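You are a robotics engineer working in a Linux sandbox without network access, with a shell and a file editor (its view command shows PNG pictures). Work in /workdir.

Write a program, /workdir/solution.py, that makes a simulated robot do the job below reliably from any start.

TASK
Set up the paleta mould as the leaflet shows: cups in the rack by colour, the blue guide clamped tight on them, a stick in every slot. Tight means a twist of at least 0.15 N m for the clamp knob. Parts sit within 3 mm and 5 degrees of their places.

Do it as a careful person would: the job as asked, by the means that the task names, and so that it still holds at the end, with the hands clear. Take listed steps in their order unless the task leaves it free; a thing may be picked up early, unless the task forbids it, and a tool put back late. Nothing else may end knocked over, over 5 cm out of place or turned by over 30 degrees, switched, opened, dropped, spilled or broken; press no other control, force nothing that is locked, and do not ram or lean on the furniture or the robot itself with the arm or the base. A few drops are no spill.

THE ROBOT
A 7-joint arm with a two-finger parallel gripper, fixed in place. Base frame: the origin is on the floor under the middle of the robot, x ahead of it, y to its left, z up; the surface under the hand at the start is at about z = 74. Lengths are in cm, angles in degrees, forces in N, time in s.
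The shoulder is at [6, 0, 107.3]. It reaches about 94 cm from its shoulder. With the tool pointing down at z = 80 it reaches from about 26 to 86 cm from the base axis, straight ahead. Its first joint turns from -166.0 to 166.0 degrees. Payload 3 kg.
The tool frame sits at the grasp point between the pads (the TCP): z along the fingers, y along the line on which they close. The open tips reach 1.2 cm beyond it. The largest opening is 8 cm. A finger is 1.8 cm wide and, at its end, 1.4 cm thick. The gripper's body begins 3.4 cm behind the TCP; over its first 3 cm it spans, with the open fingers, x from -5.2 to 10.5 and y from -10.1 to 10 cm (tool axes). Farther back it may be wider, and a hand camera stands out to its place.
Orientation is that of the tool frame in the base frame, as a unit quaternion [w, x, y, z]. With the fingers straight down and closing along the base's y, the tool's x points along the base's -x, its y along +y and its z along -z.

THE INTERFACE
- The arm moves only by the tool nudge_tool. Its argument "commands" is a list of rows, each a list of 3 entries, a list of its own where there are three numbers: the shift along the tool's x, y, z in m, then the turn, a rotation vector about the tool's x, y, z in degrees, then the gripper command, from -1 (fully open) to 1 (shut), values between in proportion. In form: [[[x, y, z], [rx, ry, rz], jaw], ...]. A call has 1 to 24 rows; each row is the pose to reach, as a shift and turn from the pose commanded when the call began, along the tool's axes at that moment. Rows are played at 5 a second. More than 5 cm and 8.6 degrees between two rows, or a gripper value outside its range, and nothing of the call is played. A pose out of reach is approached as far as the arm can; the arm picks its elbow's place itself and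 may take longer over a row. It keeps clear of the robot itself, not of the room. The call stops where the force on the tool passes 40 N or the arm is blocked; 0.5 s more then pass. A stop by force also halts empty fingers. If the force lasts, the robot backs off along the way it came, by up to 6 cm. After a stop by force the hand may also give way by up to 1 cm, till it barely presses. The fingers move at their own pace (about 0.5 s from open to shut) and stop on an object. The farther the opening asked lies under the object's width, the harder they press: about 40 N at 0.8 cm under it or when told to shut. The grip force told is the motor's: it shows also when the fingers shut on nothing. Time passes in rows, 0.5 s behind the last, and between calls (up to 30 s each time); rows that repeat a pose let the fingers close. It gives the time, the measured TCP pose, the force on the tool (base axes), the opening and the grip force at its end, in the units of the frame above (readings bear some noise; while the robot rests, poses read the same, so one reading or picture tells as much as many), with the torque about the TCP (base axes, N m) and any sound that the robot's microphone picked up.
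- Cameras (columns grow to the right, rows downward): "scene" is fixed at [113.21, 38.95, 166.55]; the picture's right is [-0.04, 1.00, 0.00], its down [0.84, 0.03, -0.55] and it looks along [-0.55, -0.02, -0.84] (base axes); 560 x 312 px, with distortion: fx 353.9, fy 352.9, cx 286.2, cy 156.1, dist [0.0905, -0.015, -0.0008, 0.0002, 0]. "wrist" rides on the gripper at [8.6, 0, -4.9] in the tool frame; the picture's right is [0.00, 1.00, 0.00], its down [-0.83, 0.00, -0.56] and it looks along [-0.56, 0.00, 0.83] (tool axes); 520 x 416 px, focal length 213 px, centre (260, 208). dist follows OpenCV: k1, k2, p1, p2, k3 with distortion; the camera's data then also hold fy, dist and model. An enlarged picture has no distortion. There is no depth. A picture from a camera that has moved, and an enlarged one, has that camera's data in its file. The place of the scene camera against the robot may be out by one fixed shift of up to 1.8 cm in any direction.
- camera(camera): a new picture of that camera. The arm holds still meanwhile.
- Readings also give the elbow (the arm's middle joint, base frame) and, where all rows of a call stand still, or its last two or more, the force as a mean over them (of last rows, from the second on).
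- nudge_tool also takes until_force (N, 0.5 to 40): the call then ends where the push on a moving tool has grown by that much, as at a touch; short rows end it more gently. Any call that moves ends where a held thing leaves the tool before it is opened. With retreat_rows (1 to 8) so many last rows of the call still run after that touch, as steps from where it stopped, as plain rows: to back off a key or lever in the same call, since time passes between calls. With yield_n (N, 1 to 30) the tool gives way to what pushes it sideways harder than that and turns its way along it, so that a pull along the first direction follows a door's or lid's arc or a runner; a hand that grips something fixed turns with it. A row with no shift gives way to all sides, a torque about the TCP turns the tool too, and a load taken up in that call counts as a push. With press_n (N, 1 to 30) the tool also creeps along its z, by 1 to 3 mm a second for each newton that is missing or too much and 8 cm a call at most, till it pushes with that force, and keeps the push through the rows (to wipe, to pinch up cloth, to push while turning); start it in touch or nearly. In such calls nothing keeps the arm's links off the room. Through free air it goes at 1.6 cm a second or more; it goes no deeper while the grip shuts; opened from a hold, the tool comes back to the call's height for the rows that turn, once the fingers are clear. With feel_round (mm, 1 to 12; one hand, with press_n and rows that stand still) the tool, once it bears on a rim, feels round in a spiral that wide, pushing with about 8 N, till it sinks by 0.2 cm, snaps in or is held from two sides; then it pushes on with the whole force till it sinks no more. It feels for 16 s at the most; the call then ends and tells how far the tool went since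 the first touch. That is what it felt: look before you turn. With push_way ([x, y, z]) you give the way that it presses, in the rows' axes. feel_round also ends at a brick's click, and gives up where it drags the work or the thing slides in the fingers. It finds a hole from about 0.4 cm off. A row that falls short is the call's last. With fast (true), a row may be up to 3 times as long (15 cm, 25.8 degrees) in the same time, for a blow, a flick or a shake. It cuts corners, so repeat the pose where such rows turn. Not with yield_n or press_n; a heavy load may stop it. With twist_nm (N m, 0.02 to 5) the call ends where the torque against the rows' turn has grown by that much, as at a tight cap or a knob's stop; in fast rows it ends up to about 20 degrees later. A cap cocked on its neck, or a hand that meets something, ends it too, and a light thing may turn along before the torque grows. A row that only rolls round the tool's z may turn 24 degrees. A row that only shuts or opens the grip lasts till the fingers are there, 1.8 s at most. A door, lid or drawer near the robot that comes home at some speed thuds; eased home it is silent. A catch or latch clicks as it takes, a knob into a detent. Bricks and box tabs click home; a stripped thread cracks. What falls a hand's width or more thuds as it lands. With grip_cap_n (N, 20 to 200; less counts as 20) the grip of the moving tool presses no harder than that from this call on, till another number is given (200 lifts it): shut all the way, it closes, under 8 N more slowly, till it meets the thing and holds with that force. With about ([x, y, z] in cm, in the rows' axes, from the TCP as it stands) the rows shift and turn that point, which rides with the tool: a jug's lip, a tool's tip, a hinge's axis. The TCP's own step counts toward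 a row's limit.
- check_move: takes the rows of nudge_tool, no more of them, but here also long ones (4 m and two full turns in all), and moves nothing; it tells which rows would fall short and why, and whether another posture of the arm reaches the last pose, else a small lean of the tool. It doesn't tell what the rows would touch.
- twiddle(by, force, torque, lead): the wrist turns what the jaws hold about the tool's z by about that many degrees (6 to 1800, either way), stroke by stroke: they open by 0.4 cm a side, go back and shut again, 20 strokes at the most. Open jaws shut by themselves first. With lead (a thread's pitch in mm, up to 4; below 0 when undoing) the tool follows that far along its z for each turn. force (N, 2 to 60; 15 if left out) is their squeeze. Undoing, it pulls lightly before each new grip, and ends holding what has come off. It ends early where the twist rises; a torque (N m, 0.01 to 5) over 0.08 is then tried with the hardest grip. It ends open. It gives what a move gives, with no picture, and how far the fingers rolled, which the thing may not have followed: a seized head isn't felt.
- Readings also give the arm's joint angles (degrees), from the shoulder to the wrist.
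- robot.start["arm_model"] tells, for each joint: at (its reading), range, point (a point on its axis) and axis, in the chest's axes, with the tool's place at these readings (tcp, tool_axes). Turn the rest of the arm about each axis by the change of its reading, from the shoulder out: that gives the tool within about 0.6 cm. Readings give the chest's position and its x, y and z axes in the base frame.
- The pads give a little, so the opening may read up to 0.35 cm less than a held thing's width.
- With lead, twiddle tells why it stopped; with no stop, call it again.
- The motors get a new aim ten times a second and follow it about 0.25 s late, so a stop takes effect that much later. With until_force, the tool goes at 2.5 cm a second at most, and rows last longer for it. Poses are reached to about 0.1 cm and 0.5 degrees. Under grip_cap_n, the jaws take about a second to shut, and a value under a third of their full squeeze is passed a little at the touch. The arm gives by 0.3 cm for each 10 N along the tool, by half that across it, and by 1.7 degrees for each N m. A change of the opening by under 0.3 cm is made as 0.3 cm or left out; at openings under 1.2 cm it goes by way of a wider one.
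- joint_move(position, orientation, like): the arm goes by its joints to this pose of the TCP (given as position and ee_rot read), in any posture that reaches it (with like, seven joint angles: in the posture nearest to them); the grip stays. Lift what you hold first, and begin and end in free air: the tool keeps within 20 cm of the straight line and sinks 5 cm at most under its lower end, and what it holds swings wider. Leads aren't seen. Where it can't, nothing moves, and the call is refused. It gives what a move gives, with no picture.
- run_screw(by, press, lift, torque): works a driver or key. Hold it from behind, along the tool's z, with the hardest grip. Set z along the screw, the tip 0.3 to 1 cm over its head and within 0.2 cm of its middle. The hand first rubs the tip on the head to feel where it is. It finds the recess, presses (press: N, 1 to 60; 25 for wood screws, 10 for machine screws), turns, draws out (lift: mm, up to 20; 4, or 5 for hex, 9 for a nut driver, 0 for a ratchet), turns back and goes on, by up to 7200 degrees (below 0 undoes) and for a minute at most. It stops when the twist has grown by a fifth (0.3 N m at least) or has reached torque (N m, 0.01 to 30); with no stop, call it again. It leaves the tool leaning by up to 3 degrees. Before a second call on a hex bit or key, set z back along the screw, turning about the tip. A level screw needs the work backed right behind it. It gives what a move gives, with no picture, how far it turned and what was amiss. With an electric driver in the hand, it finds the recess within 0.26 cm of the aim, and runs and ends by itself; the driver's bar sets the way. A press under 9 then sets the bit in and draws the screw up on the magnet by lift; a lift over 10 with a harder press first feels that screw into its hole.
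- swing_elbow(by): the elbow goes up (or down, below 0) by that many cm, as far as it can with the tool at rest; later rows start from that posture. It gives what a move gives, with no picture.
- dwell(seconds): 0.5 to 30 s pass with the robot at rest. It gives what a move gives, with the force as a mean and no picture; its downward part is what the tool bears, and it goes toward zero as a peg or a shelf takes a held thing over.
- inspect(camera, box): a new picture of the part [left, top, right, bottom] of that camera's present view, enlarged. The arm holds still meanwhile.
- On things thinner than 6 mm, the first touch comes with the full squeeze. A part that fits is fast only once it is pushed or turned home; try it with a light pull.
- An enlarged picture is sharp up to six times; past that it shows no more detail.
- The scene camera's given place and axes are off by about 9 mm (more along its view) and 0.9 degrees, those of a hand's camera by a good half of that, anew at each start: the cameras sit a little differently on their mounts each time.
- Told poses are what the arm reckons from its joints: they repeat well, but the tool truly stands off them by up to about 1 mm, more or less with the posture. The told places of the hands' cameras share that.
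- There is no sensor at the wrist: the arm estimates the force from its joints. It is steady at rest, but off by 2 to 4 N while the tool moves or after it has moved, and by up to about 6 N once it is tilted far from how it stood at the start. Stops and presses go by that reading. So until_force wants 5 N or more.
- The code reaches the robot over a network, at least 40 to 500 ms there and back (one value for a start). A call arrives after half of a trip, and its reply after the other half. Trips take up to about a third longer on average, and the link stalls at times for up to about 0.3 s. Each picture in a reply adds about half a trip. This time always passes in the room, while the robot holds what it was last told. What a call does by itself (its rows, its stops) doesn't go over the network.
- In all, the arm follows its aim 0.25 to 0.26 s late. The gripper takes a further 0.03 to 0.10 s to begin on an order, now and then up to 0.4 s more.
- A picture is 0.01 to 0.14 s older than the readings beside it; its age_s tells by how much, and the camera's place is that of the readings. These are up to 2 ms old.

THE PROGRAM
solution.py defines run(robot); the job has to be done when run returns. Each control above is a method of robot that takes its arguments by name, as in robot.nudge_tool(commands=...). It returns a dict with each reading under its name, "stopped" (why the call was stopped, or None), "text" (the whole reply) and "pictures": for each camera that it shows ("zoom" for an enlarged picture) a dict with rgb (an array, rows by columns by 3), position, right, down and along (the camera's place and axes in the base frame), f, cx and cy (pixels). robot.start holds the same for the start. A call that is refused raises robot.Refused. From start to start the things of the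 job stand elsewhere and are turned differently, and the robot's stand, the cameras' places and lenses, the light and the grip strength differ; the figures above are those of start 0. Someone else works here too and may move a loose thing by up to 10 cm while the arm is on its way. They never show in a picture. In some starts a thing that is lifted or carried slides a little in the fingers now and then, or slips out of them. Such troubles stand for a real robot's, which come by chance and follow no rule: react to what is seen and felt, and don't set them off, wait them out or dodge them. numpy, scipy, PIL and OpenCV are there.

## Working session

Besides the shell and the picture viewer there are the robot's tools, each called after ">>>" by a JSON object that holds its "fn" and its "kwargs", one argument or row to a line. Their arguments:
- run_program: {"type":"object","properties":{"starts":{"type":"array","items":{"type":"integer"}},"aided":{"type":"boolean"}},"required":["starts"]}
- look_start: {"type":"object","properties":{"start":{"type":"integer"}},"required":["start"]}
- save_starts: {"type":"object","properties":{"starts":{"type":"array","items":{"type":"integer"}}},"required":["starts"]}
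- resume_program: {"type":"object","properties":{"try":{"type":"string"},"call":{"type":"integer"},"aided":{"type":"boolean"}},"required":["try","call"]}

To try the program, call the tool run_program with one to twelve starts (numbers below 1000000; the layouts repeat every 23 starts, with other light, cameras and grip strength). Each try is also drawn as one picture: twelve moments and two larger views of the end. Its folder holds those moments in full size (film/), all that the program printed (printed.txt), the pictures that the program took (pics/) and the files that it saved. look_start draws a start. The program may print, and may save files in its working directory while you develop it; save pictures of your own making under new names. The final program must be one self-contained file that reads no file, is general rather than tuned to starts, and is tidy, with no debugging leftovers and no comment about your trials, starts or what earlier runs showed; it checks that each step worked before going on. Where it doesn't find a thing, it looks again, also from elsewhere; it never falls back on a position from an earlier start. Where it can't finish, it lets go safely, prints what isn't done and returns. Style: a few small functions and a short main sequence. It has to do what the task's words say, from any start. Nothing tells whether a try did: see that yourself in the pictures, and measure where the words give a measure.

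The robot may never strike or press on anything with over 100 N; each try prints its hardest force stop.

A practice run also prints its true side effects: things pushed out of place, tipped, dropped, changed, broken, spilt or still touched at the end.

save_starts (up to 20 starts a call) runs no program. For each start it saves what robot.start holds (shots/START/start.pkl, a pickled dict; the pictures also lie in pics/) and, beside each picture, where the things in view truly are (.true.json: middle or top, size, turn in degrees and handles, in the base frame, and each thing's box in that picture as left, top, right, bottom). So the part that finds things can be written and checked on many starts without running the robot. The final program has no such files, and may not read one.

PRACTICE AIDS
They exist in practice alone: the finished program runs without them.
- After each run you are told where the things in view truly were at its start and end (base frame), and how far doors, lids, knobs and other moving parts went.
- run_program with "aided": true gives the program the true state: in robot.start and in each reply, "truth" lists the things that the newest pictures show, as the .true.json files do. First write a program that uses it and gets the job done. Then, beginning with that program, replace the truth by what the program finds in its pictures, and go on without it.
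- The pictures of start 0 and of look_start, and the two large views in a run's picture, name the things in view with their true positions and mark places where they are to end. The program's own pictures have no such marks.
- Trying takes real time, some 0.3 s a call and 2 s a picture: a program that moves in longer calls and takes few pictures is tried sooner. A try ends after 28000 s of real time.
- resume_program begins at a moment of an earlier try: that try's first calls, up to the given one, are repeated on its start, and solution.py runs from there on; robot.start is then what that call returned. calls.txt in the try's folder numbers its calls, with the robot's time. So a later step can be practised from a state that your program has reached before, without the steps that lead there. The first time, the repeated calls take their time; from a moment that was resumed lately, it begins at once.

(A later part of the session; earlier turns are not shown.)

```bash
cd /workdir && cat src/j_handle.py src/z_main.py
```

```text
# ---------------------------------------------------------------- picking up and setting down

def close_up(bench, thing, view=None):
    """An enlarged picture of a thing from where the hand is."""
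    view = view or bench.arm.look()
    pose = bench.arm.pose @ thing.in_hand if thing is bench.held else thing.pose
    return bench.arm.zoom(view, carry(pose, thing.kind.corners), 22)


def check_round(bench, thing):
    """Looks at a thing and its neighbours once more, and fails if one of them has moved."""
    view = bench.arm.look()
    for other in bench.all(CUP) + bench.all(KNOB):
        if not other.done and other is not thing and other.pose is not None and np.linalg.norm(other.middle - thing.middle) < 16:
            score = agreement([view], other, other.pose)
            if score is not None and score < 0.3 and not bench.hidden(view, other):
                note('BYSTANDER', other.name, score)
                other.astray = True
    close = close_up(bench, thing, view)
    score, pose = settle([close], thing, thing.pose, (0.7, 0.7, 0.03, 0, 0, 10))
    keep('hovers', close)
    note('hover', thing.name, round(score, 2), pz(inv(thing.pose) @ pose))
    if score > thing.kind.least + 0.15:
        thing.pose = pose
    elif score < thing.kind.least - 0.2 or apart(pose, thing.pose) > 0.5:
        thing.astray = True
    if any(other.astray for other in bench.things):
        raise Trouble("something has moved")


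def holding(bench):
    return bench.held is not None and bench.arm.width > max(bench.hold.width - 1.2, bench.hold.width / 3)


def check_load(bench):
    """Measures how the held thing sits in the fingers."""
    arm, thing = bench.arm, bench.held
    if not holding(bench):
        raise Trouble(f"the {thing.name} is not in the hand")
    if thing.kind is STICK:
        return
    view, fits, pads = close_up(bench, thing), [], level(arm.pose[:3, 3], heading(arm.pose[:3, 1]) - 90)
    slips = ((0, 0, 0.3), (0, 0, 0.7), (0.9, 0, 0.7), (0, 12, 0.7), (0, -12, 0.7), (1.8, 0, 0.7), (0, 28, 0.7), (0, -28, 0.7))
    for sideways, (slide, swing, reach) in itertools.product((0.5 * (thing.kind is GUIDE), 0.5), slips):
        guess = shift(z=-slide) @ arm.pose @ turn(y=swing) @ thing.in_hand
        pose, share = fit([view], guess, thing.shape, (sideways, 0.03, 0.5, 1, 6, 1), (reach, 0.35, 0.22, 0.15, 0.1), inv(guess) @ pads)
        fits.append((share - 0.2 * sideways, agreement([view], thing, pose) or 0.0, pose))
        share, score, pose = max(fits, key=lambda found: found[0] + 0.4 * found[1])
        if len(fits) > 1 and score > thing.kind.least and share > 0.4:
            break
    keep('loads', view)
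    note('load', thing.name, score, share, pz(inv(arm.pose) @ pose @ inv(thing.in_hand)), arm.width)
    if score < thing.kind.least - 0.15:
        raise Trouble(f"the {thing.name} sits askew in the hand")
    thing.in_hand = inv(arm.pose) @ pose


def height_over(thing, tool):
    """How far the tool has to rise for its fingertips to be well over the thing."""
    return max(carry(thing.pose, thing.kind.corners)[:, 2].max() - tool[2, 3], 0) + 3.5


def descend(arm, tool, force, beyond=0.12):
    """Goes straight down to a pose and a little beyond, slowly at the end, till a touch; gives how far short it ended."""
    start, near = shift(z=max(arm.pose[2, 3] - tool[2, 3] - 0.3, 0.5)) @ tool, shift(z=0.5) @ tool
    arm.line(start)
    way = between(start, near, 0.3) + between(near, shift(z=-beyond) @ tool, 0.11)
    stop = arm.follow(way + way[-1:], until_force=force)
    note('lower', bool(stop), pz(inv(tool) @ arm.pose), arm.force)
    return arm.pose[2, 3] - tool[2, 3]


def pick_up(bench, thing, step):
    arm, hold = bench.arm, step.hold
    thing.pose = step.tool @ inv(hold.pose)
    arm.jaws(hold.width + 2 * MARGIN)
    bench.travel(shift(z=height_over(thing, step.tool)) @ step.tool, step.swing)
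    if thing.kind is not STICK:
        check_round(bench, thing)
    tool, thing.sure = thing.pose @ hold.pose, False
    if step.swing:
        arm.pose_elbow(step.swing, 2)
    room = arm.linkage.clearance(bench.obstacles(thing), arm.linkage.solve([tool], arm.joints[2])[0])[0]
    note('links', arm.joints, room)
    if room < 0.7:
        raise Trouble(f"the arm has no room at the {thing.name}")
    if descend(arm, tool, 8, 0.3) > 0.5 if hold.drop else descend(arm, tool, 12, 0) > 0.4:
        raise Trouble(f"the fingers met something at the {thing.name}")
    arm.jaws(0, grip_cap_n=thing.kind.grip)
    note('grip', arm.width, pz(inv(tool) @ arm.pose), arm.joints)
    bench.held, bench.hold = thing, hold
    thing.in_hand = inv(shift(z=arm.pose[2, 3] - tool[2, 3]) @ tool) @ thing.pose
    if not holding(bench) or arm.width > hold.width + 0.8:
        bench.held = None
        raise Trouble(f"the {thing.name} was missed")
    arm.rise(3.5, 1.0)
    check_load(bench)


def bring_over(bench, pose, height):
    """Carries the held thing to a height over the pose and measures the hold there; gives the like pose it chose."""
    pose = easiest(bench, [pose], height)
    if pose is None:
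        raise Trouble(f"the {bench.held.name} sits badly in the hand")
    bench.travel(shift(z=height) @ pose @ inv(bench.held.in_hand))
    check_load(bench)
    return pose


def lower(bench, pose, force=9):
    """Lowers the held thing straight onto a pose; gives how far short it ended."""
    short = descend(bench.arm, pose @ inv(bench.held.in_hand), force)
    if not holding(bench):
        raise Trouble(f"the {bench.held.name} slipped out")
    return short


def let_go(bench):
    arm, thing = bench.arm, bench.held
    thing.pose, bench.held = arm.pose @ thing.in_hand, None
    arm.jaws(arm.width + 2 * MARGIN + 0.1)
    arm.rise(height_over(thing, arm.pose), 2.0)


def set_down(bench, pose):
    thing = bench.held
    pose = bring_over(bench, pose, 3)
    lower(bench, pose)
    let_go(bench)
    score, thing.pose = settle([close_up(bench, thing)], thing, pose, (0.7, 0.7, 0.03, 0, 0, 10))
    note('down', round(score, 2), pz(inv(pose) @ thing.pose))
    thing.sure = thing.kind is CUP and score > 0.85


def put_aside(bench):
    """Sets the held thing down on a free spot, in whatever way it can."""
    thing = bench.held
    pose = easiest(bench, stops_for(bench, thing, high=False))
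    if pose is None:
        spot = free_spot(bench, thing)
        pose = downward(spot, bench.bearing(spot)) @ thing.in_hand
        pose = shift(z=max(spot[2] - carry(pose, thing.kind.corners)[:, 2].min(), 1.4)) @ pose
    bench.travel(shift(z=4) @ pose @ inv(thing.in_hand))
    lower(bench, shift(z=-0.5) @ pose)
    let_go(bench)


def recover(bench):
    """Frees the hand after a step that went wrong."""
    arm, thing = bench.arm, bench.held
    if holding(bench):
        try:
            put_aside(bench)
        except Trouble:
            if holding(bench):
                raise
    if bench.held:
        thing.pose, thing.astray, bench.held = arm.pose @ thing.in_hand, True, None
        thing.pose = shift(z=min(ground(bench.obstacles(thing), thing.middle) + 2 - thing.middle[2], 0)) @ thing.pose
        for other in bench.all(CUP) + bench.all(KNOB):
            other.sure = False
    elif arm.opening < 1:
        arm.jaws(arm.width + 2 * MARGIN)
    if arm.pose[2, 3] < BOARD_HEIGHT + 16:
        arm.rise(4)


def sits(bench, thing, seat):
    """Whether a thing is home in that seat."""
    offset, middle = inv(bench.rack @ seat) @ thing.pose, thing.seated.kind.middle
    miss = carry(offset, middle) - middle
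    return np.abs(miss).max() < 0.4 and miss[2] < 0.2 and angle(offset[:3, 2], Z) < 5


def seats_for(bench, thing):
    """The free seats in which a thing belongs."""
    return [seat for seat in bench.free_seats(thing)
            if thing.kind is not CUP or seat[1, 3] == COLUMNS[COLOURS.index(thing.material)]]


def persist(attempt, bench, *arguments, patience=25):
    """Repeats an attempt till it reports success, and frees the hand after each mishap."""
    for _ in range(80):
        try:
            if attempt(bench, *arguments):
                return
        except (Trouble, bench.arm.robot.Refused) as trouble:
            note('TROUBLE', trouble, pz(inv(bench.rack) @ bench.arm.pose), bench.arm.width)
            patience -= 9 if isinstance(trouble, Lost) else 1
            if patience < 0:
                raise
            recover(bench)
    raise Trouble("a step did not come to its end")


def next_of(bench, things):
    """The thing that is easiest to bring to its seat; a fallen stick goes first, unless standing ones are in its way."""
    def cost(thing):
        if thing.lost:
            return 99
        step = plan(bench, thing, seats_for(bench, thing), direct=not thing.fallen)
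        return (step.cost if step else 50) - 99 * (thing.fallen and (step is not None or thing.middle[2] > BOARD_HEIGHT + BLOCK_TOP))
    return things[0] if len(things) == 1 else min(things, key=cost)


def drag(bench, stick):
    """Slides a stick into the open under the shut fingertips."""
    arm, found = bench.arm, plan_drag(bench, stick)
    stick.sure = False
    if found is None:
        raise Trouble("a stick is out of reach")
    tool, travel = found
    note('DRAG', pz(inv(bench.rack) @ stick.pose), pz(inv(bench.rack) @ tool), travel @ bench.rack[:3, :3])
    arm.jaws(0)
    bench.travel(shift(z=height_over(stick, tool)) @ tool)
    descend(arm, tool, 6, 0.4)
    arm.line(shift(*travel) @ arm.pose, 0.8, press_n=8, push_way=(-arm.pose[2, :3]).tolist())
    stick.pose = shift(*travel) @ stick.pose
    arm.rise(4)


def install(bench, things, put_in):
    """Takes one of the things one step toward its seat; True once all are seen to be home."""
    take_stock(bench)
    if all(thing.done for thing in things):
        return True
    thing = next_of(bench, [thing for thing in things if not thing.done])
    take_stock(bench, thing)
    seats = seats_for(bench, thing)
    thing.seat = next((seat for seat in seats if sits(bench, thing, seat)), None)
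    if thing.done:
        return False
    step = plan(bench, thing, seats) or (None if thing.kind is STICK else plan_fetch(bench, thing))
    if step is None and thing.kind is STICK:
        drag(bench, thing)
        return False
    if step is None:
        thing.sure = False
        raise Trouble(f"the {thing.name} is out of reach")
    note('plan', thing.name, round(step.cost, 2), pz(inv(bench.rack) @ thing.pose), 'hold', pz(step.hold.pose), step.hold.width, 'stop', step.stop is None or pz(inv(bench.rack) @ step.stop))
    for other in things:
        other.sure &= not other.fallen
    pick_up(bench, thing, step)
    if step.seat is not None:
        put_in(bench, step.seat)
    elif step.stop is not None:
        set_down(bench, step.stop)
    else:
        put_aside(bench)
    return False


def rake(bench, thing, limit):
    """Pushes a far thing to a better place with a cup, and puts the cup back; False where no push would help."""
    arm, cup = bench.arm, next_of(bench, [cup for cup in bench.all(CUP) if cup is not thing])
    take_stock(bench, cup)
    home, found = cup.pose, plan_rake(bench, thing, cup, limit)
    if found is None:
        return False
    step, travel = found
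    note('RAKE', thing.name, step.cost, pz(inv(bench.board) @ thing.pose), pz(inv(bench.board) @ step.stop), travel @ bench.board[:3, :3])
    pick_up(bench, cup, step)
    thing.sure = False
    if lower(bench, bring_over(bench, step.stop, 4)) > 0.5:
        raise Trouble(f"the cup met something at the {thing.name}")
    arm.line(shift(*travel) @ arm.pose, 0.4, until_force=7)
    thing.pose = shift(*travel) @ thing.pose
    arm.rise(4)
    check_load(bench)
    set_down(bench, home)
    return True


def bring_near(bench, thing):
    """Takes a far thing one step nearer; True once it can be got at when its turn comes, or nothing more helps."""
    take_stock(bench, thing)
    proper = plan(at_its_turn(bench, thing), thing, seats_for(bench, thing))
    if bench.reach(thing) < 70 or proper and (thing.kind is CUP or bench.reach(thing) < 82):
        return True
    now, later = fetch_costs(bench, thing)
    note('FAR', thing.name, pz(inv(bench.board) @ thing.pose), now, later, proper and proper.cost)
    if not proper and min(now, later) > 3.3 and rake(bench, thing, min(now, later) - 0.6):
        return False
    if now >= (2 if proper else later + 1):
        return True
    pick_up(bench, thing, plan_fetch(bench, thing))
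    put_aside(bench)
    return False


# ---------------------------------------------------------------- the job

STEPS = [("parts found", survey), ("parts within reach", gather), ("cups in the rack", fill_rack), ("guide on the cups", fit_guide),
         ("guide clamped", clamp_guide), ("sticks in the slots", set_sticks)]


def run(robot):
    bench, left = Bench(robot), list(STEPS)
    try:
        while left:
            left[0][1](bench)
            left.pop(0)
        print("The mould is set up.")
    except (Trouble, robot.Refused) as trouble:
        print(f"Not done: {', '.join(name for name, _ in left)} ({trouble}).")
    finally:
        withdraw(bench)
```

```bash
cd /workdir && cat src/k_steps.py && cat dev/t7.py dev/mk dev/final dev/ed.py
```

```text
# ---------------------------------------------------------------- the leaflet's steps

def approach(bench, seat, spots=()):
    """Carries the held thing over a seat and measures hold and rack there; gives the seat, turned as suits the hand."""
    drop, hover = bench.hold.drop, bench.held.kind.hover
    pose = inv(bench.rack) @ bring_over(bench, bench.rack @ shift(z=drop) @ seat, hover - drop)
    if not sight_rack(bench, spots):
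        measure_rack(bench)
        pose = inv(bench.rack) @ bring_over(bench, bench.rack @ pose, hover - drop)
    return shift(z=-drop) @ pose


def feed(bench, seat, slack, step):
    """Lowers the held thing into a seat, trying round about where it catches."""
    for dx, dy in ((0, 0), (0, 0), (1, 0), (-1, 0), (0, 1), (0, -1), (1, 1), (-1, -1), (1, -1), (-1, 1)):
        if lower(bench, bench.rack @ seat @ shift(dx * step, dy * step)) < slack:
            return
        bench.arm.rise(1.5)
        check_load(bench)
    give_up(bench)


def give_up(bench):
    """Ends a try at a seat; the next one starts with the rack measured anew."""
    measure_rack(bench)
    raise Trouble(f"the {bench.held.name} would not go into its place")


def sight_seat(bench, view, thing, seat):
    """How well a view shows a thing in a seat, and its pose there."""
    return settle([view], thing.seated, bench.rack @ seat, (0.15, 0.15, 0.4, 1, 1, 2), (0.5, 0.3, 0.2, 0.12))


def release(bench, seat):
    """Lets go at a seat and measures how the thing sits there."""
    thing = bench.held
    let_go(bench)
    view = bench.arm.zoom(bench.arm.look(), carry(bench.rack @ seat, thing.seated.kind.corners), 22)
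    score, thing.pose = sight_seat(bench, view, thing, seat)
    thing.sure = score > thing.kind.least and sits(bench, thing, seat)
    thing.seat = seat if thing.sure else None
    keep('placed', view)
    note('seated', thing.name, thing.sure, round(score, 2), pz(inv(bench.rack @ seat) @ thing.pose))


def seat_cup(bench, seat):
    seat = approach(bench, seat)
    feed(bench, seat, 1.0, 0.3)
    release(bench, seat)


def gather(bench):
    """Brings what lies too far away within reach, while the rack is still empty."""
    persist(take_stock, bench)
    for thing in sorted((thing for thing in bench.all(KNOB) + bench.all(CUP) if not thing.lost), key=bench.reach):
        if thing.kind is KNOB or bench.reach(thing) > 78:
            persist(bring_near, bench, thing)
    checkpoint(bench, 'gather')


def fill_rack(bench):
    persist(install, bench, bench.all(CUP), seat_cup)
    checkpoint(bench, 'cups')


def seat_guide(bench, seat):
    seat = approach(bench, seat, [outline(5, 1.1, BLOCK_TOP, 0, y) for y in STUDS])
    bench.arm.line(shift(z=3.2) @ bench.rack @ seat @ inv(bench.held.in_hand))
    check_load(bench)
    feed(bench, seat, 0.3, 0.15)
    release(bench, seat)


def fit_guide(bench):
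    persist(install, bench, bench.all(GUIDE), seat_guide)
    checkpoint(bench, 'guide')


def round_stud(seat):
    """The guide's end at a knob's seat, as a spot to look at."""
    return [outline(3.4, 3.0, GUIDE_TOP, 0, 0.85 * seat[1, 3])]


def seat_knob(bench, seat):
    """Sets the knob on a stud; where it catches on the stud's end, the hand feels round for the hole."""
    arm, knob = bench.arm, bench.held
    seat = approach(bench, seat, round_stud(seat))
    for spiral in (2, 2, 3, 4):
        goal = bench.rack @ seat
        if lower(bench, goal, 6) > 0.35:
            arm.follow([arm.pose] * 3, press_n=8, feel_round=spiral, push_way=(-arm.pose[2, :3]).tolist())
            note('felt', pz(inv(goal) @ arm.pose @ knob.in_hand))
        if holding(bench) and (arm.pose @ knob.in_hand)[2, 3] - goal[2, 3] < 0.35:
            return release(bench, seat)
        arm.rise(1.8)
        check_load(bench)
        sight_rack(bench, round_stud(seat))
    give_up(bench)


def knob_height(bench, knob):
    """How far over the guide the knob stands on its stud."""
    view, down = close_up(bench, knob), bench.rack @ shift(z=GUIDE_TOP - THREAD_START) @ knob.seat
    knob.pose, share = best_fit([view], [shift(z=z) @ down for z in (0, 0.3, 0.6)], knob.shape, (0.03, 0.03, 0.4, 0, 0, 0), (0.3, 0.2, 0.1))
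    keep('knobs', view)
    note('knob height', knob.pose[2, 3] - down[2, 3], share)
    return knob.pose[2, 3] - down[2, 3]


def screw(arm, by):
    """Turns what is between the fingers along the thread and rolls the open hand back; True once the twist is that of a tight knob."""
    start = arm.pose
    reply = arm.note(arm.robot.twiddle(by=by, lead=np.sign(by) * 1.0, torque=KNOB_TWIST * (1 if by > 0 else 2)))
    note('twiddle', reply['stopped'], reply['fingers rolled'], reply['t'], arm.pose[:3, 3], arm.joints)
    arm.jaws(2.8 + 2 * MARGIN)
    arm.line(shift(z=arm.pose[2, 3] - start[2, 3]) @ start)
    return "torque asked for" in (reply["stopped"] or "")


def tighten(bench, knob):
    """Screws a knob down; True once it is tight and bears on the guide. One that binds higher up is eased for another try."""
    arm = bench.arm
    arm.jaws(2.8 + 2 * MARGIN)
    bench.travel(downward(knob.middle + 5 * Z, bench.bearing(knob.middle)))
    if not sight_rack(bench, round_stud(knob.seat)):
        measure_rack(bench)
        bench.travel(downward(knob.middle + 5 * Z, bench.bearing(knob.middle)))
    top = (*carry(bench.rack, knob.seat[:3, 3])[:2], knob.pose[2, 3] + 1.65)
    if descend(arm, downward(top, bench.bearing(knob.middle)), 12, 0) > 0.4:
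        raise Trouble("the fingers met something at a knob")
    tight = any(screw(arm, 540) for _ in range(8))
    if knob_height(bench, knob) < 0.25 and tight:
        arm.rise(5)
        return True
    for _ in range(3 * tight):
        screw(arm, -120)
    raise Trouble("a knob would not screw down tight")


def clamp_guide(bench):
    for knob in bench.all(KNOB):
        persist(install, bench, [knob], seat_knob)
        persist(tighten, bench, knob, patience=4)
    checkpoint(bench, 'knobs')


def find_tip(view, in_hand):
    """The held stick's pose, by where its strip of wood ends in the picture, and how clearly it ends there."""
    corners = carry(in_hand, STICK.corners)
    end = corners[view.project(carry(view.tool, corners))[:, 1].argmin()] * (1, 0, 1)
    across = grid(np.linspace(-0.2, 0.2, 5), np.array([0, -1, 1]) * (0.7 if abs(in_hand[1, 1]) > 0.7 else 0.3)).sum(-1)
    swings = np.arange(-30, 30.1, 0.25)
    points = np.array([carry(view.tool @ turn(y=swing), end + across[..., None] * Y) for swing in swings])
    colours = view.sample(view.tint("any"), points)
    contrast = np.linalg.norm(colours[:, :, 1:] - colours[:, :, :1], axis=-1).min(-1)
    strip = (view.sample(view.tint("wood"), points[:, :, 0]) * ramp(contrast, 0.02, 0.08)).max(1)
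    drop = np.correlate(np.pad(strip, 16, "edge"), np.r_[np.full(16, 1 / 16), 0, np.full(16, -1 / 16)])
    best = (drop - 0.01 * np.abs(swings)).argmax()
    pose = view.tool @ turn(y=swings[best]) @ in_hand
    return fit([view], pose, lambda view, pose: [(silhouette(view, pose, STICK.corners), "warm")],
               (0.1, 0.1, 0.1, 1, 1, 0.3), (0.3, 0.2, 0.12, 0.08), inv(pose) @ view.tool)[0], drop[best]


def sight_stick(bench, slot, touching=False):
    """Measures the held stick's tip and the slot in the same picture; a tip that touches the guide shows how far off it is."""
    arm, stick = bench.arm, bench.held
    check_load(bench)
    points = np.concatenate([carry(bench.rack @ slot, ring(3, 3, 0, 0)), carry(arm.pose @ stick.in_hand, [-4 * Z, 5 * Z])])
    view = arm.zoom(arm.look(), points)
    rack, marked = fit([view], bench.rack, covered_rack_shape, (0.15, 0.15, 0, 0, 0, 0.1), (0.3, 0.15, 0.1))
    pose, clearness = find_tip(view, stick.in_hand)
    note('sight stick', marked, pz(inv(bench.rack) @ rack)[:2], clearness, pz(inv(stick.in_hand) @ inv(arm.pose) @ pose), 'tip', carry(inv(rack @ slot), pose[:3, 3]), touching)
    keep('tips', view)
    if clearness < 0.3:
        raise Trouble("the held stick's tip is not to be seen")
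    ray, height = pose[:3, 3] - view.pose[:3, 3], pose[2, 3] - (rack @ slot)[2, 3]
    bench.move_rack(rack)
    stick.in_hand = inv(arm.pose) @ shift(*-ray * height / ray[2] * (touching and abs(height) < 0.9)) @ pose


def seat_stick(bench, seat):
    arm, stick, drop = bench.arm, bench.held, bench.hold.drop
    seat = approach(bench, seat)
    slot = shift(z=GUIDE_TOP - STICK_SEAT) @ seat
    for dx in 0.07 * np.array([0, 0, 1, -1, 2, -2, 3, -3, 4, -4]):
        for _ in range(4):
            sight_stick(bench, slot)
            miss = carry(inv(bench.rack @ slot @ shift(dx)) @ arm.pose, stick.in_hand[:3, 3])
            if abs(miss[0]) < 0.04 and abs(miss[1]) < 0.15 and miss[2] < 1.2:
                break
            arm.line(bench.rack @ slot @ shift(dx, 0, 0.8) @ inv(stick.in_hand))
        if lower(bench, bench.rack @ seat @ shift(dx, 0, drop), 6) < 1.2:
            return release(bench, seat)
        if drop:
            sight_stick(bench, slot, touching=True)
        arm.rise(1)
    give_up(bench)


def review(bench):
    """Looks at the sticks in their slots from both ends of the rack; one that is not there has gone astray."""
    tops = carry(bench.rack, [(x, y, z) for x, y in PLACES for z in (GUIDE_TOP, GUIDE_TOP + 3)])
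    views = bench.views_of(bench.rack, tops, (-85, 85), -5)
    keep('review', *views)
    for stick in bench.all(STICK):
        score, stick.pose = max((sight_seat(bench, view, stick, stick.seat) for view in views), key=lambda found: found[0])
        note('review', score, pz(inv(bench.rack @ stick.seat) @ stick.pose))
        if score < STUB.least:
            stick.seat, stick.astray = None, True


def set_sticks(bench):
    persist(install, bench, bench.all(STICK), seat_stick)
    checkpoint(bench, 'sticks')
    review(bench)
    persist(install, bench, bench.all(STICK), seat_stick)


def withdraw(bench):
    """Sets down what may still be held and takes the hand clear."""
    arm = bench.arm
    if holding(bench):
        descend(arm, shift(z=BOARD_HEIGHT - TABLE_DROP - arm.pose[2, 3]) @ arm.pose, 6)
        let_go(bench)
    arm.rise(max(BOARD_HEIGHT + 28 - arm.pose[2, 3], 2))

def job(bench):
    if not bench.things:
        survey(bench)
    if not any(t.done for t in bench.things): gather(bench)
    fill_rack(bench)
    if not bench.things[0].done: fit_guide(bench)
    if not all(t.done for t in bench.all(KNOB)): clamp_guide(bench)
    set_sticks(bench)
    withdraw(bench)

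def run(robot):
    debug_run(robot, job)
#!/bin/sh
# usage: mk job [checkpoint file]
cd /workdir && cat src/[a-y]_*.py dev/dbg.py dev/$1.py > solution.py
if [ -n "$2" ]; then echo "BLOB = '$(base64 -w0 $2)'" >> solution.py; python3 -c "import pickle;print('call',pickle.load(open('$2','rb'))['n'])"; fi
python3 -c "import solution"
#!/bin/sh
cd /workdir && cat src/[a-z]_*.py | grep -vE '^\s*(note|keep|checkpoint)\(' > solution.py && python3 -c "import solution" && grep -nE 'LOG|pz\(|checkpoint|keep\(' solution.py; wc solution.py
def sub(f,a,b):
    f='/workdir/src/'+f+'.py'; s=open(f).read(); assert a in s,(f,a); open(f,'w').write(s.replace(a,b,1))
def between(f,a,z,b):
    f='/workdir/src/'+f+'.py'; s=open(f).read(); i=s.index(a); j=s.index(z,i+1) if z else len(s); open(f,'w').write(s[:i]+b+s[j:])
```

```bash
cd /workdir && cat src/h_find.py; cat dev/lib.py; cat dev/o35.py | head -40
```

```text
# ---------------------------------------------------------------- finding everything

RACK_VIEWS = [((8, 0, 3), 28, 0, 0), ((8, -7, 3), 26, 60, 0), ((8, 7, 3), 26, -60, 0), ((6, 0, 3), 30, 0, -22)]
WIDE_VIEWS = [((14, 20, 0), 34, -50, -5), ((14, 16, 0), 34, 50, -5),
              ((5, -28, 3), 34, 65, -5), ((5, -32, 3), 34, 0, -12), ((5, -34, 3), 34, -65, -5)]
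FAR_VIEWS = [((x, y, 0), 40, yaw, -8) for x, y in ((15, -45), (20, -5), (15, 40), (-12, 25)) for yaw in (-45, 45)]
CLOSE_VIEWS = [(-55, 0), (0, -25), (55, 0), (100, 15), (140, 0), (-110, 15)]
RACK_SHARE = 0.42


def tour(bench, stands):
    for point, distance, yaw, lean in stands:
        yield bench.view_of(carry(bench.board, point), distance, yaw, lean)


def first_look(bench):
    """Places the board and the leaflet roughly, by the scene camera or else by the hand's from high up; gives that view."""
    arm = bench.arm
    arm.rise(max(116 - arm.pose[2, 3], 1))
    for bearing in (None, 45, 0, 90):
        if bearing is not None:
            arm.rise(max(126 - arm.pose[2, 3], 0))
            arm.line(downward(carry(turn(z=bearing), (62, 0, 126)), bearing, -24))
        for camera in ("scene", "wrist")[:1 if bearing is None else 2]:
            view = arm.look(camera)
            bench.board = bench.rack = find_board(view)
            bench.leaflet = None if bench.board is None else find_leaflet(view, bench.board)
            if bench.leaflet is not None:
                bench.holder = bench.board @ shift(*HOLDER_PLACE)
                return view
    raise Trouble("the board and the leaflet were not found")


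def measure_guide(bench):
    """Tours the board and calibrates the hand camera on the guide; gives the guide's pose and the views."""
    arm, near = bench.arm, bench.board @ shift(*GUIDE_PLACE)
    for _ in range(3):
        dotted, guesses, views, arm.skew["wrist"] = [], [], [], np.eye(4)
        for view in tour(bench, RACK_VIEWS + WIDE_VIEWS):
            if not views:
                balance(view, bench.board)
            views.append(view)
            guess = spot_guide(view, near) if view.sees(carry(near, DOTS)).mean() > 0.9 else None
            if guess is not None:
                dotted.append(arm.zoom(view, carry(guess, 1.15 * DOTS), 12))
                guesses.append(match_dots(dotted[-1], guess))
        guide = calibrate(arm, dotted, guesses, [])
        guide = None if guide is None else calibrate(arm, dotted, [guide] * len(dotted), views)
        keep('dotted', *dotted), keep('wide', *views), LOG.update(guide=guide)
        if guide is not None:
            return guide, views
    raise Trouble("the guide was not found")


def measure_fixtures(bench, first, views):
    """Measures board, rack, holder and leaflet, and corrects the scene camera's place by them."""
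    arm, rough = bench.arm, bench.board
    guesses = [rough @ shift(x, y) for x in (-2, 0, 2) for y in np.arange(-7.5, 8, 2.5)]
    bench.board = best_fit(views, guesses, fixed(BOARD_EDGES, "warm"), (2, 2, 0, 0, 0, 2), (3, 1.5, 0.8, 0.4, 0.2))[0]
    guesses = [bench.board @ shift(*HOLDER_PLACE) @ shift(y=y) for y in np.arange(-2, 2.1, 0.5)]
    bench.holder = best_fit(views, guesses, fixed(HOLDER_EDGES), (1, 1, 0, 0, 0, 2), (0.8, 0.4, 0.2))[0]
    bench.rack, share = find_rack(views[:len(RACK_VIEWS)], bench.board)
    if share < RACK_SHARE:
        measure_rack(bench)
    rack_edges, scene = carry(inv(bench.board) @ bench.rack, RACK_EDGES), arm.look("scene")
    balance(scene, bench.board)
    seen, _ = best_fit([scene, arm.zoom(scene, carry(bench.rack, RACK_EDGES), 20)], [rough, bench.board],
                       lambda view, pose: [(BOARD_EDGES, "warm"), (rack_edges, "any")], (2, 2, 3, 1, 1, 1), (1.5, 1, 0.5, 0.3, 0.2))
    arm.skew["scene"] = inv(scene.told) @ bench.board @ inv(seen) @ scene.pose
    bench.leaflet = fit([first] + views[-3:], bench.board @ inv(rough) @ bench.leaflet, fixed(LEAFLET_EDGES),
                        (2, 2, 0, 0, 0, 4), (2.5, 1.5, 0.8, 0.4))[0]
    keep('scene', first, scene)
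    note('board', pz(bench.board), 'rack', pz(inv(bench.board) @ bench.rack), share, 'skew', pz(arm.skew['wrist']), 'leaflet', pz(inv(bench.board) @ bench.leaflet), 'holder', pz(inv(bench.board) @ bench.holder))


def covered(bench):
    return any(guide.done for guide in bench.all(GUIDE))


def measure_rack(bench):
    """Finds the rack anew, from several sides."""
    views = list(tour(bench, RACK_VIEWS))
    pose, share = (find_covered_rack if covered(bench) else find_rack)(views, bench.rack)
    keep('racks', *views)
    note('RACK', share, pz(inv(bench.rack) @ pose))
    if share < RACK_SHARE - 0.1:
        raise Trouble("the rack was not found")
    bench.move_rack(pose)


def sight_rack(bench, spots=()):
    """Whether the rack is still in its place, as seen from where the hand is; measures it closely at the spots."""
    view, shape = bench.arm.look(), covered_rack_shape if covered(bench) else rack_shape
    pose, share = fit([view], bench.rack, shape, (0.3, 0.3, 0, 0, 0, 0.5), (0.6, 0.4, 0.25, 0.15, 0.1))
    note('sight', share, pz(inv(bench.rack) @ pose)[[0, 1, 5]])
    if share < RACK_SHARE - 0.07 or apart(pose, bench.rack) > 0.4:
        return False
    if spots:
        close = [bench.arm.zoom(view, carry(bench.rack, points), 15) for points in spots]
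        pose, _ = fit(close, bench.rack, shape, (0.15, 0.15, 0, 0, 0, 0.3), (0.3, 0.2, 0.12, 0.08))
        note('close', pz(inv(bench.rack) @ pose)[[0, 1, 5]])
        bench.move_rack(pose)
    return True


def seek(bench, thing, views, middle, half, ruled_out=()):
    """Puts a thing where the views show it best, if they do; a faint stick will do as a lead, or after searches in vain."""
    thing.pose, kind = None, thing.kind
    boxes = bench.obstacles()
    others = [other.pose for other in bench.all(kind) if other.pose is not None]
    taken = [box(other, *kind.boxes[0]) for other in others] + list(ruled_out)
    if kind is GUIDE:
        fits = search_guide(views, thing, level(middle, heading(bench.rack[:3, 0])), half)
    elif kind is STICK:
        walls = [box(bench.holder, *HOLDER), box(bench.rack, (-4.5, -15.3, 0), (4.5, 15.3, 10))]
        fits = search_stick(views, boxes, walls, taken + [box(bench.board, *corners) for corners in SUPPORTS], middle, half)
    else:
        floors = boxes[:2] + [box(bench.rack, *RACK_BOXES[1]), box(bench.holder, *HOLDER)]
        floors += [box(guide.pose, *GUIDE.boxes[0]) for guide in bench.all(GUIDE) if guide.pose is not None]
        fits = search(views, thing, floors, boxes[2:] + taken, middle, half)
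    fits = [(score, pose) for score, pose in fits
            if clearance(boxes, [shift(z=-0.6) @ pose], kind.balls)[0] < 0 < distance_to(taken, carry(pose, kind.middle))
            and all(kind.depth(carry(inv(other) @ pose, kind.inside)).max() < 0.2 for other in others)]
    for seat in bench.free_seats(thing):
        if np.abs(carry(bench.rack, seat[:3, 3]) - middle)[:2].max() < half:
            score, pose = settle(views, thing.seated, bench.rack @ seat, (0.15, 0.15, 0.5, 1, 1, 1))
            fits.append((score + 0.05, pose))
    score, pose = max(fits, key=lambda found: found[0], default=(0.0, None))
    note('seek', thing.material, half, score, None if pose is None else pz(inv(bench.rack) @ pose))
    if score > kind.least - (0.18 if half > 10 else 0.05 * min(thing.searches, 2)) * (kind is STICK):
        thing.pose = pose
    return thing.pose is not None


def read_pockets(bench):
    """Measures the sticks that stand in the holder; one that should be there and is not is astray. Gives the views."""
    points = carry(bench.holder, [(x, y, z) for x, y in POCKETS for z in (3, STICK_LENGTH)])
    views = bench.views_of(bench.holder, points, (-70, -25, 25, 70), 5)
    poses = []
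    for x, y in POCKETS:
        guesses = [bench.holder @ shift(x, y) @ turn(y=lean) for lean in (-1.5, 0, 1.5)]
        pose, share = best_fit(views, guesses, Thing(STICK, "any").shape, (0.1, 0.1, 0.05, 1.5, 1.5, 1), (0.4, 0.25, 0.15, 0.1, 0.07), shift(z=1.5))
        note('pocket', share, pz(inv(bench.holder @ shift(x, y)) @ pose))
        if share > 0.35:
            poses.append(pose)
    keep('pockets', *views)
    for stick in sorted(bench.all(STICK), key=lambda stick: stick.astray):
        if stick.astray or not (stick.done or stick.fallen or stick.lost):
            poses.sort(key=lambda pose: 0 if stick.astray else -apart(pose, stick.pose))
            stick.sure = bool(poses) and (stick.astray or apart(poses[-1], stick.pose) < 1)
            stick.pose, stick.astray = poses.pop() if stick.sure else stick.pose, not stick.sure
    return views


def inspect_round(bench, thing, ruled_out):
    """Looks at a thing's place from several sides and follows it if it is near by; True once it is measured."""
    origin, wide = thing.middle, []
    for attempt in range(4):
        pose, middle, wide, close = thing.pose, thing.middle, wide[:4], []
        frame = ring(8, 8, 0, 8) if thing.kind is STICK else 1.25 * (carry(pose, thing.kind.corners) - middle)
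        for yaw, lean in CLOSE_VIEWS[:6 if thing.kind is STICK else 3]:
            view = bench.view_of(middle, 22, yaw, lean)
            wide += [view] * (lean <= 0)
            close.append(bench.arm.zoom(view, middle + frame, 12))
        keep('located', *close), keep('around', *wide[-4:])
        if seek(bench, thing, close, middle, 7, ruled_out):
            if np.linalg.norm(thing.middle - middle) < 1.5:
                return True
            if thing.kind is STICK:
                continue
        elif attempt:
            ruled_out.append(box(pose, thing.kind.low, thing.kind.high))
        if not seek(bench, thing, wide, origin, 20, ruled_out):
            break
    return False


def locate(bench, thing):
    """Finds a thing from close by: where it was last, else anywhere on the table."""
    lead = thing.pose
    thing.astray, thing.lost = thing.astray or thing.lost, False
    if thing.kind is STICK and apart(lead, bench.holder) < 22 and (thing.astray or not thing.fallen):
        views = read_pockets(bench)
        if thing.sure:
            return
        if not seek(bench, thing, views, carry(bench.holder, 3 * Z), 10):
            thing.pose = lead
    thing.astray, ruled_out = True, []
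    for stands in (None, RACK_VIEWS[1:3] + WIDE_VIEWS, FAR_VIEWS):
        if stands:
            views = list(tour(bench, stands)) + [bench.arm.look("scene")]
            seek(bench, thing, views, carry(bench.board, (8, 0, 0)), 62, ruled_out)
        if thing.pose is not None and inspect_round(bench, thing, ruled_out):
            thing.sure, thing.astray = True, False
            return
    thing.pose, thing.astray, thing.lost, thing.searches = lead, False, True, thing.searches + 1
    raise Lost(f"a {thing.name} was not found")


def survey(bench):
    """Finds the fixtures and lists the loose parts."""
    first = first_look(bench)
    guide, views = measure_guide(bench)
    measure_fixtures(bench, first, views)
    bench.things = [Thing(GUIDE, "blue", guide)] + [Thing(STICK, "stick", bench.holder @ shift(x, y)) for x, y in POCKETS]
    bench.things[0].sure = True
    note('guide', pz(inv(bench.rack) @ guide))
    for thing in [Thing(CUP, colour) for colour in 2 * COLOURS] + [Thing(KNOB, "knob") for _ in STUDS]:
        bench.things.append(thing)
        seen, middle = (views[-3:], (5, -33, 0)) if thing.kind is CUP else (views[:-3], (15, 18, 0))
        thing.astray = not seek(bench, thing, seen, carry(bench.board, middle), 32)
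        thing.sure = thing.kind is CUP and not thing.astray and thing.pose[2, 2] > 0.9
    checkpoint(bench, 'survey')


def take_stock(bench, wanted=None):
    """Finds whatever has strayed, and the wanted thing if its pose is not sure."""
    for thing in bench.things:
        if thing.astray or (thing is wanted and not thing.sure):
            locate(bench, thing)
    return True
import glob, pickle, json, sys, numpy as np, cv2
np.set_printoptions(suppress=True,linewidth=170,precision=2)
for f in sorted(glob.glob('/workdir/src/[a-y]_*.py')): exec(compile(open(f).read(),f,'exec'))
sys.path.insert(0,'/workdir/dev')
import shots
class Still:
    def __init__(s,n): s.start=shots.start(n)
def true_rack(n):
    o,U,V=shots.board(n); return level(o+[0,0,75.2],heading(V))
def draw(im,view,pose,edges,c=(255,0,255),k=1):
    for e in (view.project(carry(pose,edges))+.5)*k-.5:
        if np.abs(e).max()<5000: cv2.line(im,tuple((e[0]*16).astype(int)),tuple((e[1]*16).astype(int)),c,1,cv2.LINE_AA,4)
def big(view,k=1): return cv2.resize(view.rgb,None,fx=k,fy=k,interpolation=cv2.INTER_CUBIC if k>=1 else cv2.INTER_AREA)
def save(ims,cols,name='a'):
    h=max(i.shape[0] for i in ims); w=max(i.shape[1] for i in ims)
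    ims=[np.pad(i,((0,h-i.shape[0]),(0,w-i.shape[1]),(0,0))) for i in ims]
    while len(ims)%cols: ims.append(np.zeros_like(ims[0]))
    cv2.imwrite(f'/workdir/v/{name}.png',np.vstack([np.hstack(ims[i:i+cols]) for i in range(0,len(ims),cols)])[...,::-1])
def pz(P): return np.r_[P[:3,3],rotvec(P)].round(2)
def note(*a): print(*a)
def load(path):
    L=pickle.load(open(path,'rb'))
    class A: pass
    arm=A(); arm.skew=L['skew']; arm.gain=L['gain']; arm.mounts=L['mounts']
    def mk(d):
        v=View.__new__(View); v.__dict__.update(d); v.arm=arm; v.tints={}; return v
    for k,x in list(L.items()):
        if isinstance(x,list) and x and isinstance(x[0],dict) and 'rgb' in x[0]: L[k]=[mk(d) for d in x]
    L['arm']=arm
    return L
def pics(run,arm,pat='*_wrist'):
    """Views from a try's pics folder (tool pose from the mount)."""
    out=[]
    mount=np.mean(arm.mounts,0); mount[:3,:3]=Rotation.from_matrix(mount[:3,:3]).as_matrix()
    for f in sorted(glob.glob(f'/workdir/runs/{run}/pics/{pat}.json')):
        p=json.load(open(f)); p=p.get('camera',p) if isinstance(p.get('camera'),dict) else p
        p['rgb']=cv2.imread(f[:-4]+'png')[...,::-1].copy()
        arm.pose=camera_pose(p)@inv(mount); arm.width=getattr(arm,'width',2.5)
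        v=View(arm,'scene' if 'scene' in f else 'wrist',p); v.name=f.split('/')[-1][:-5]; out.append(v)
    return out
def keep(*a): pass
import sys,re; sys.path.insert(0,'/workdir/dev')
from lib import *
import lib
K={k.name:k for k in (CUP,KNOB,GUIDE,STICK)}
def bench_cp(run,name):
    D=pickle.load(open(f'runs/{run}/{name}.cp','rb'))
    arm=Arm.__new__(Arm); arm.__dict__.update(D['arm']); arm.linkage=Linkage(D['start'])
    b=Bench.__new__(Bench); b.__dict__.update(D['bench']); b.arm,b.held,b.hold,b.things=arm,None,None,[]
    b.board=D['bench'].get('board',b.rack)
    for d in D['things']:
        t=Thing(K[d['kind']],d['material']); old=d.pop('done',None); t.__dict__.update(d,kind=K[d['kind']]); b.things.append(t)
        if old: t.seat=min(t.kind.seats,key=lambda s:apart(b.rack@s,t.pose))
    return b
if __name__=='__main__':
  lib.note=lambda *a:print('   ',*[round(x,2) if isinstance(x,float) else x for x in a])
  for run in sys.argv[1:]:
    b=bench_cp(run,'survey'); L=load(f'runs/{run}/log.pkl'); print(run)
    knobs=b.all(KNOB)
    for k in knobs: k.pose=None
    for k in knobs+[Thing(KNOB,'knob')]: seek(b,k,L['wide'][-9:-3],carry(b.board,(15,18,0)),32)
```

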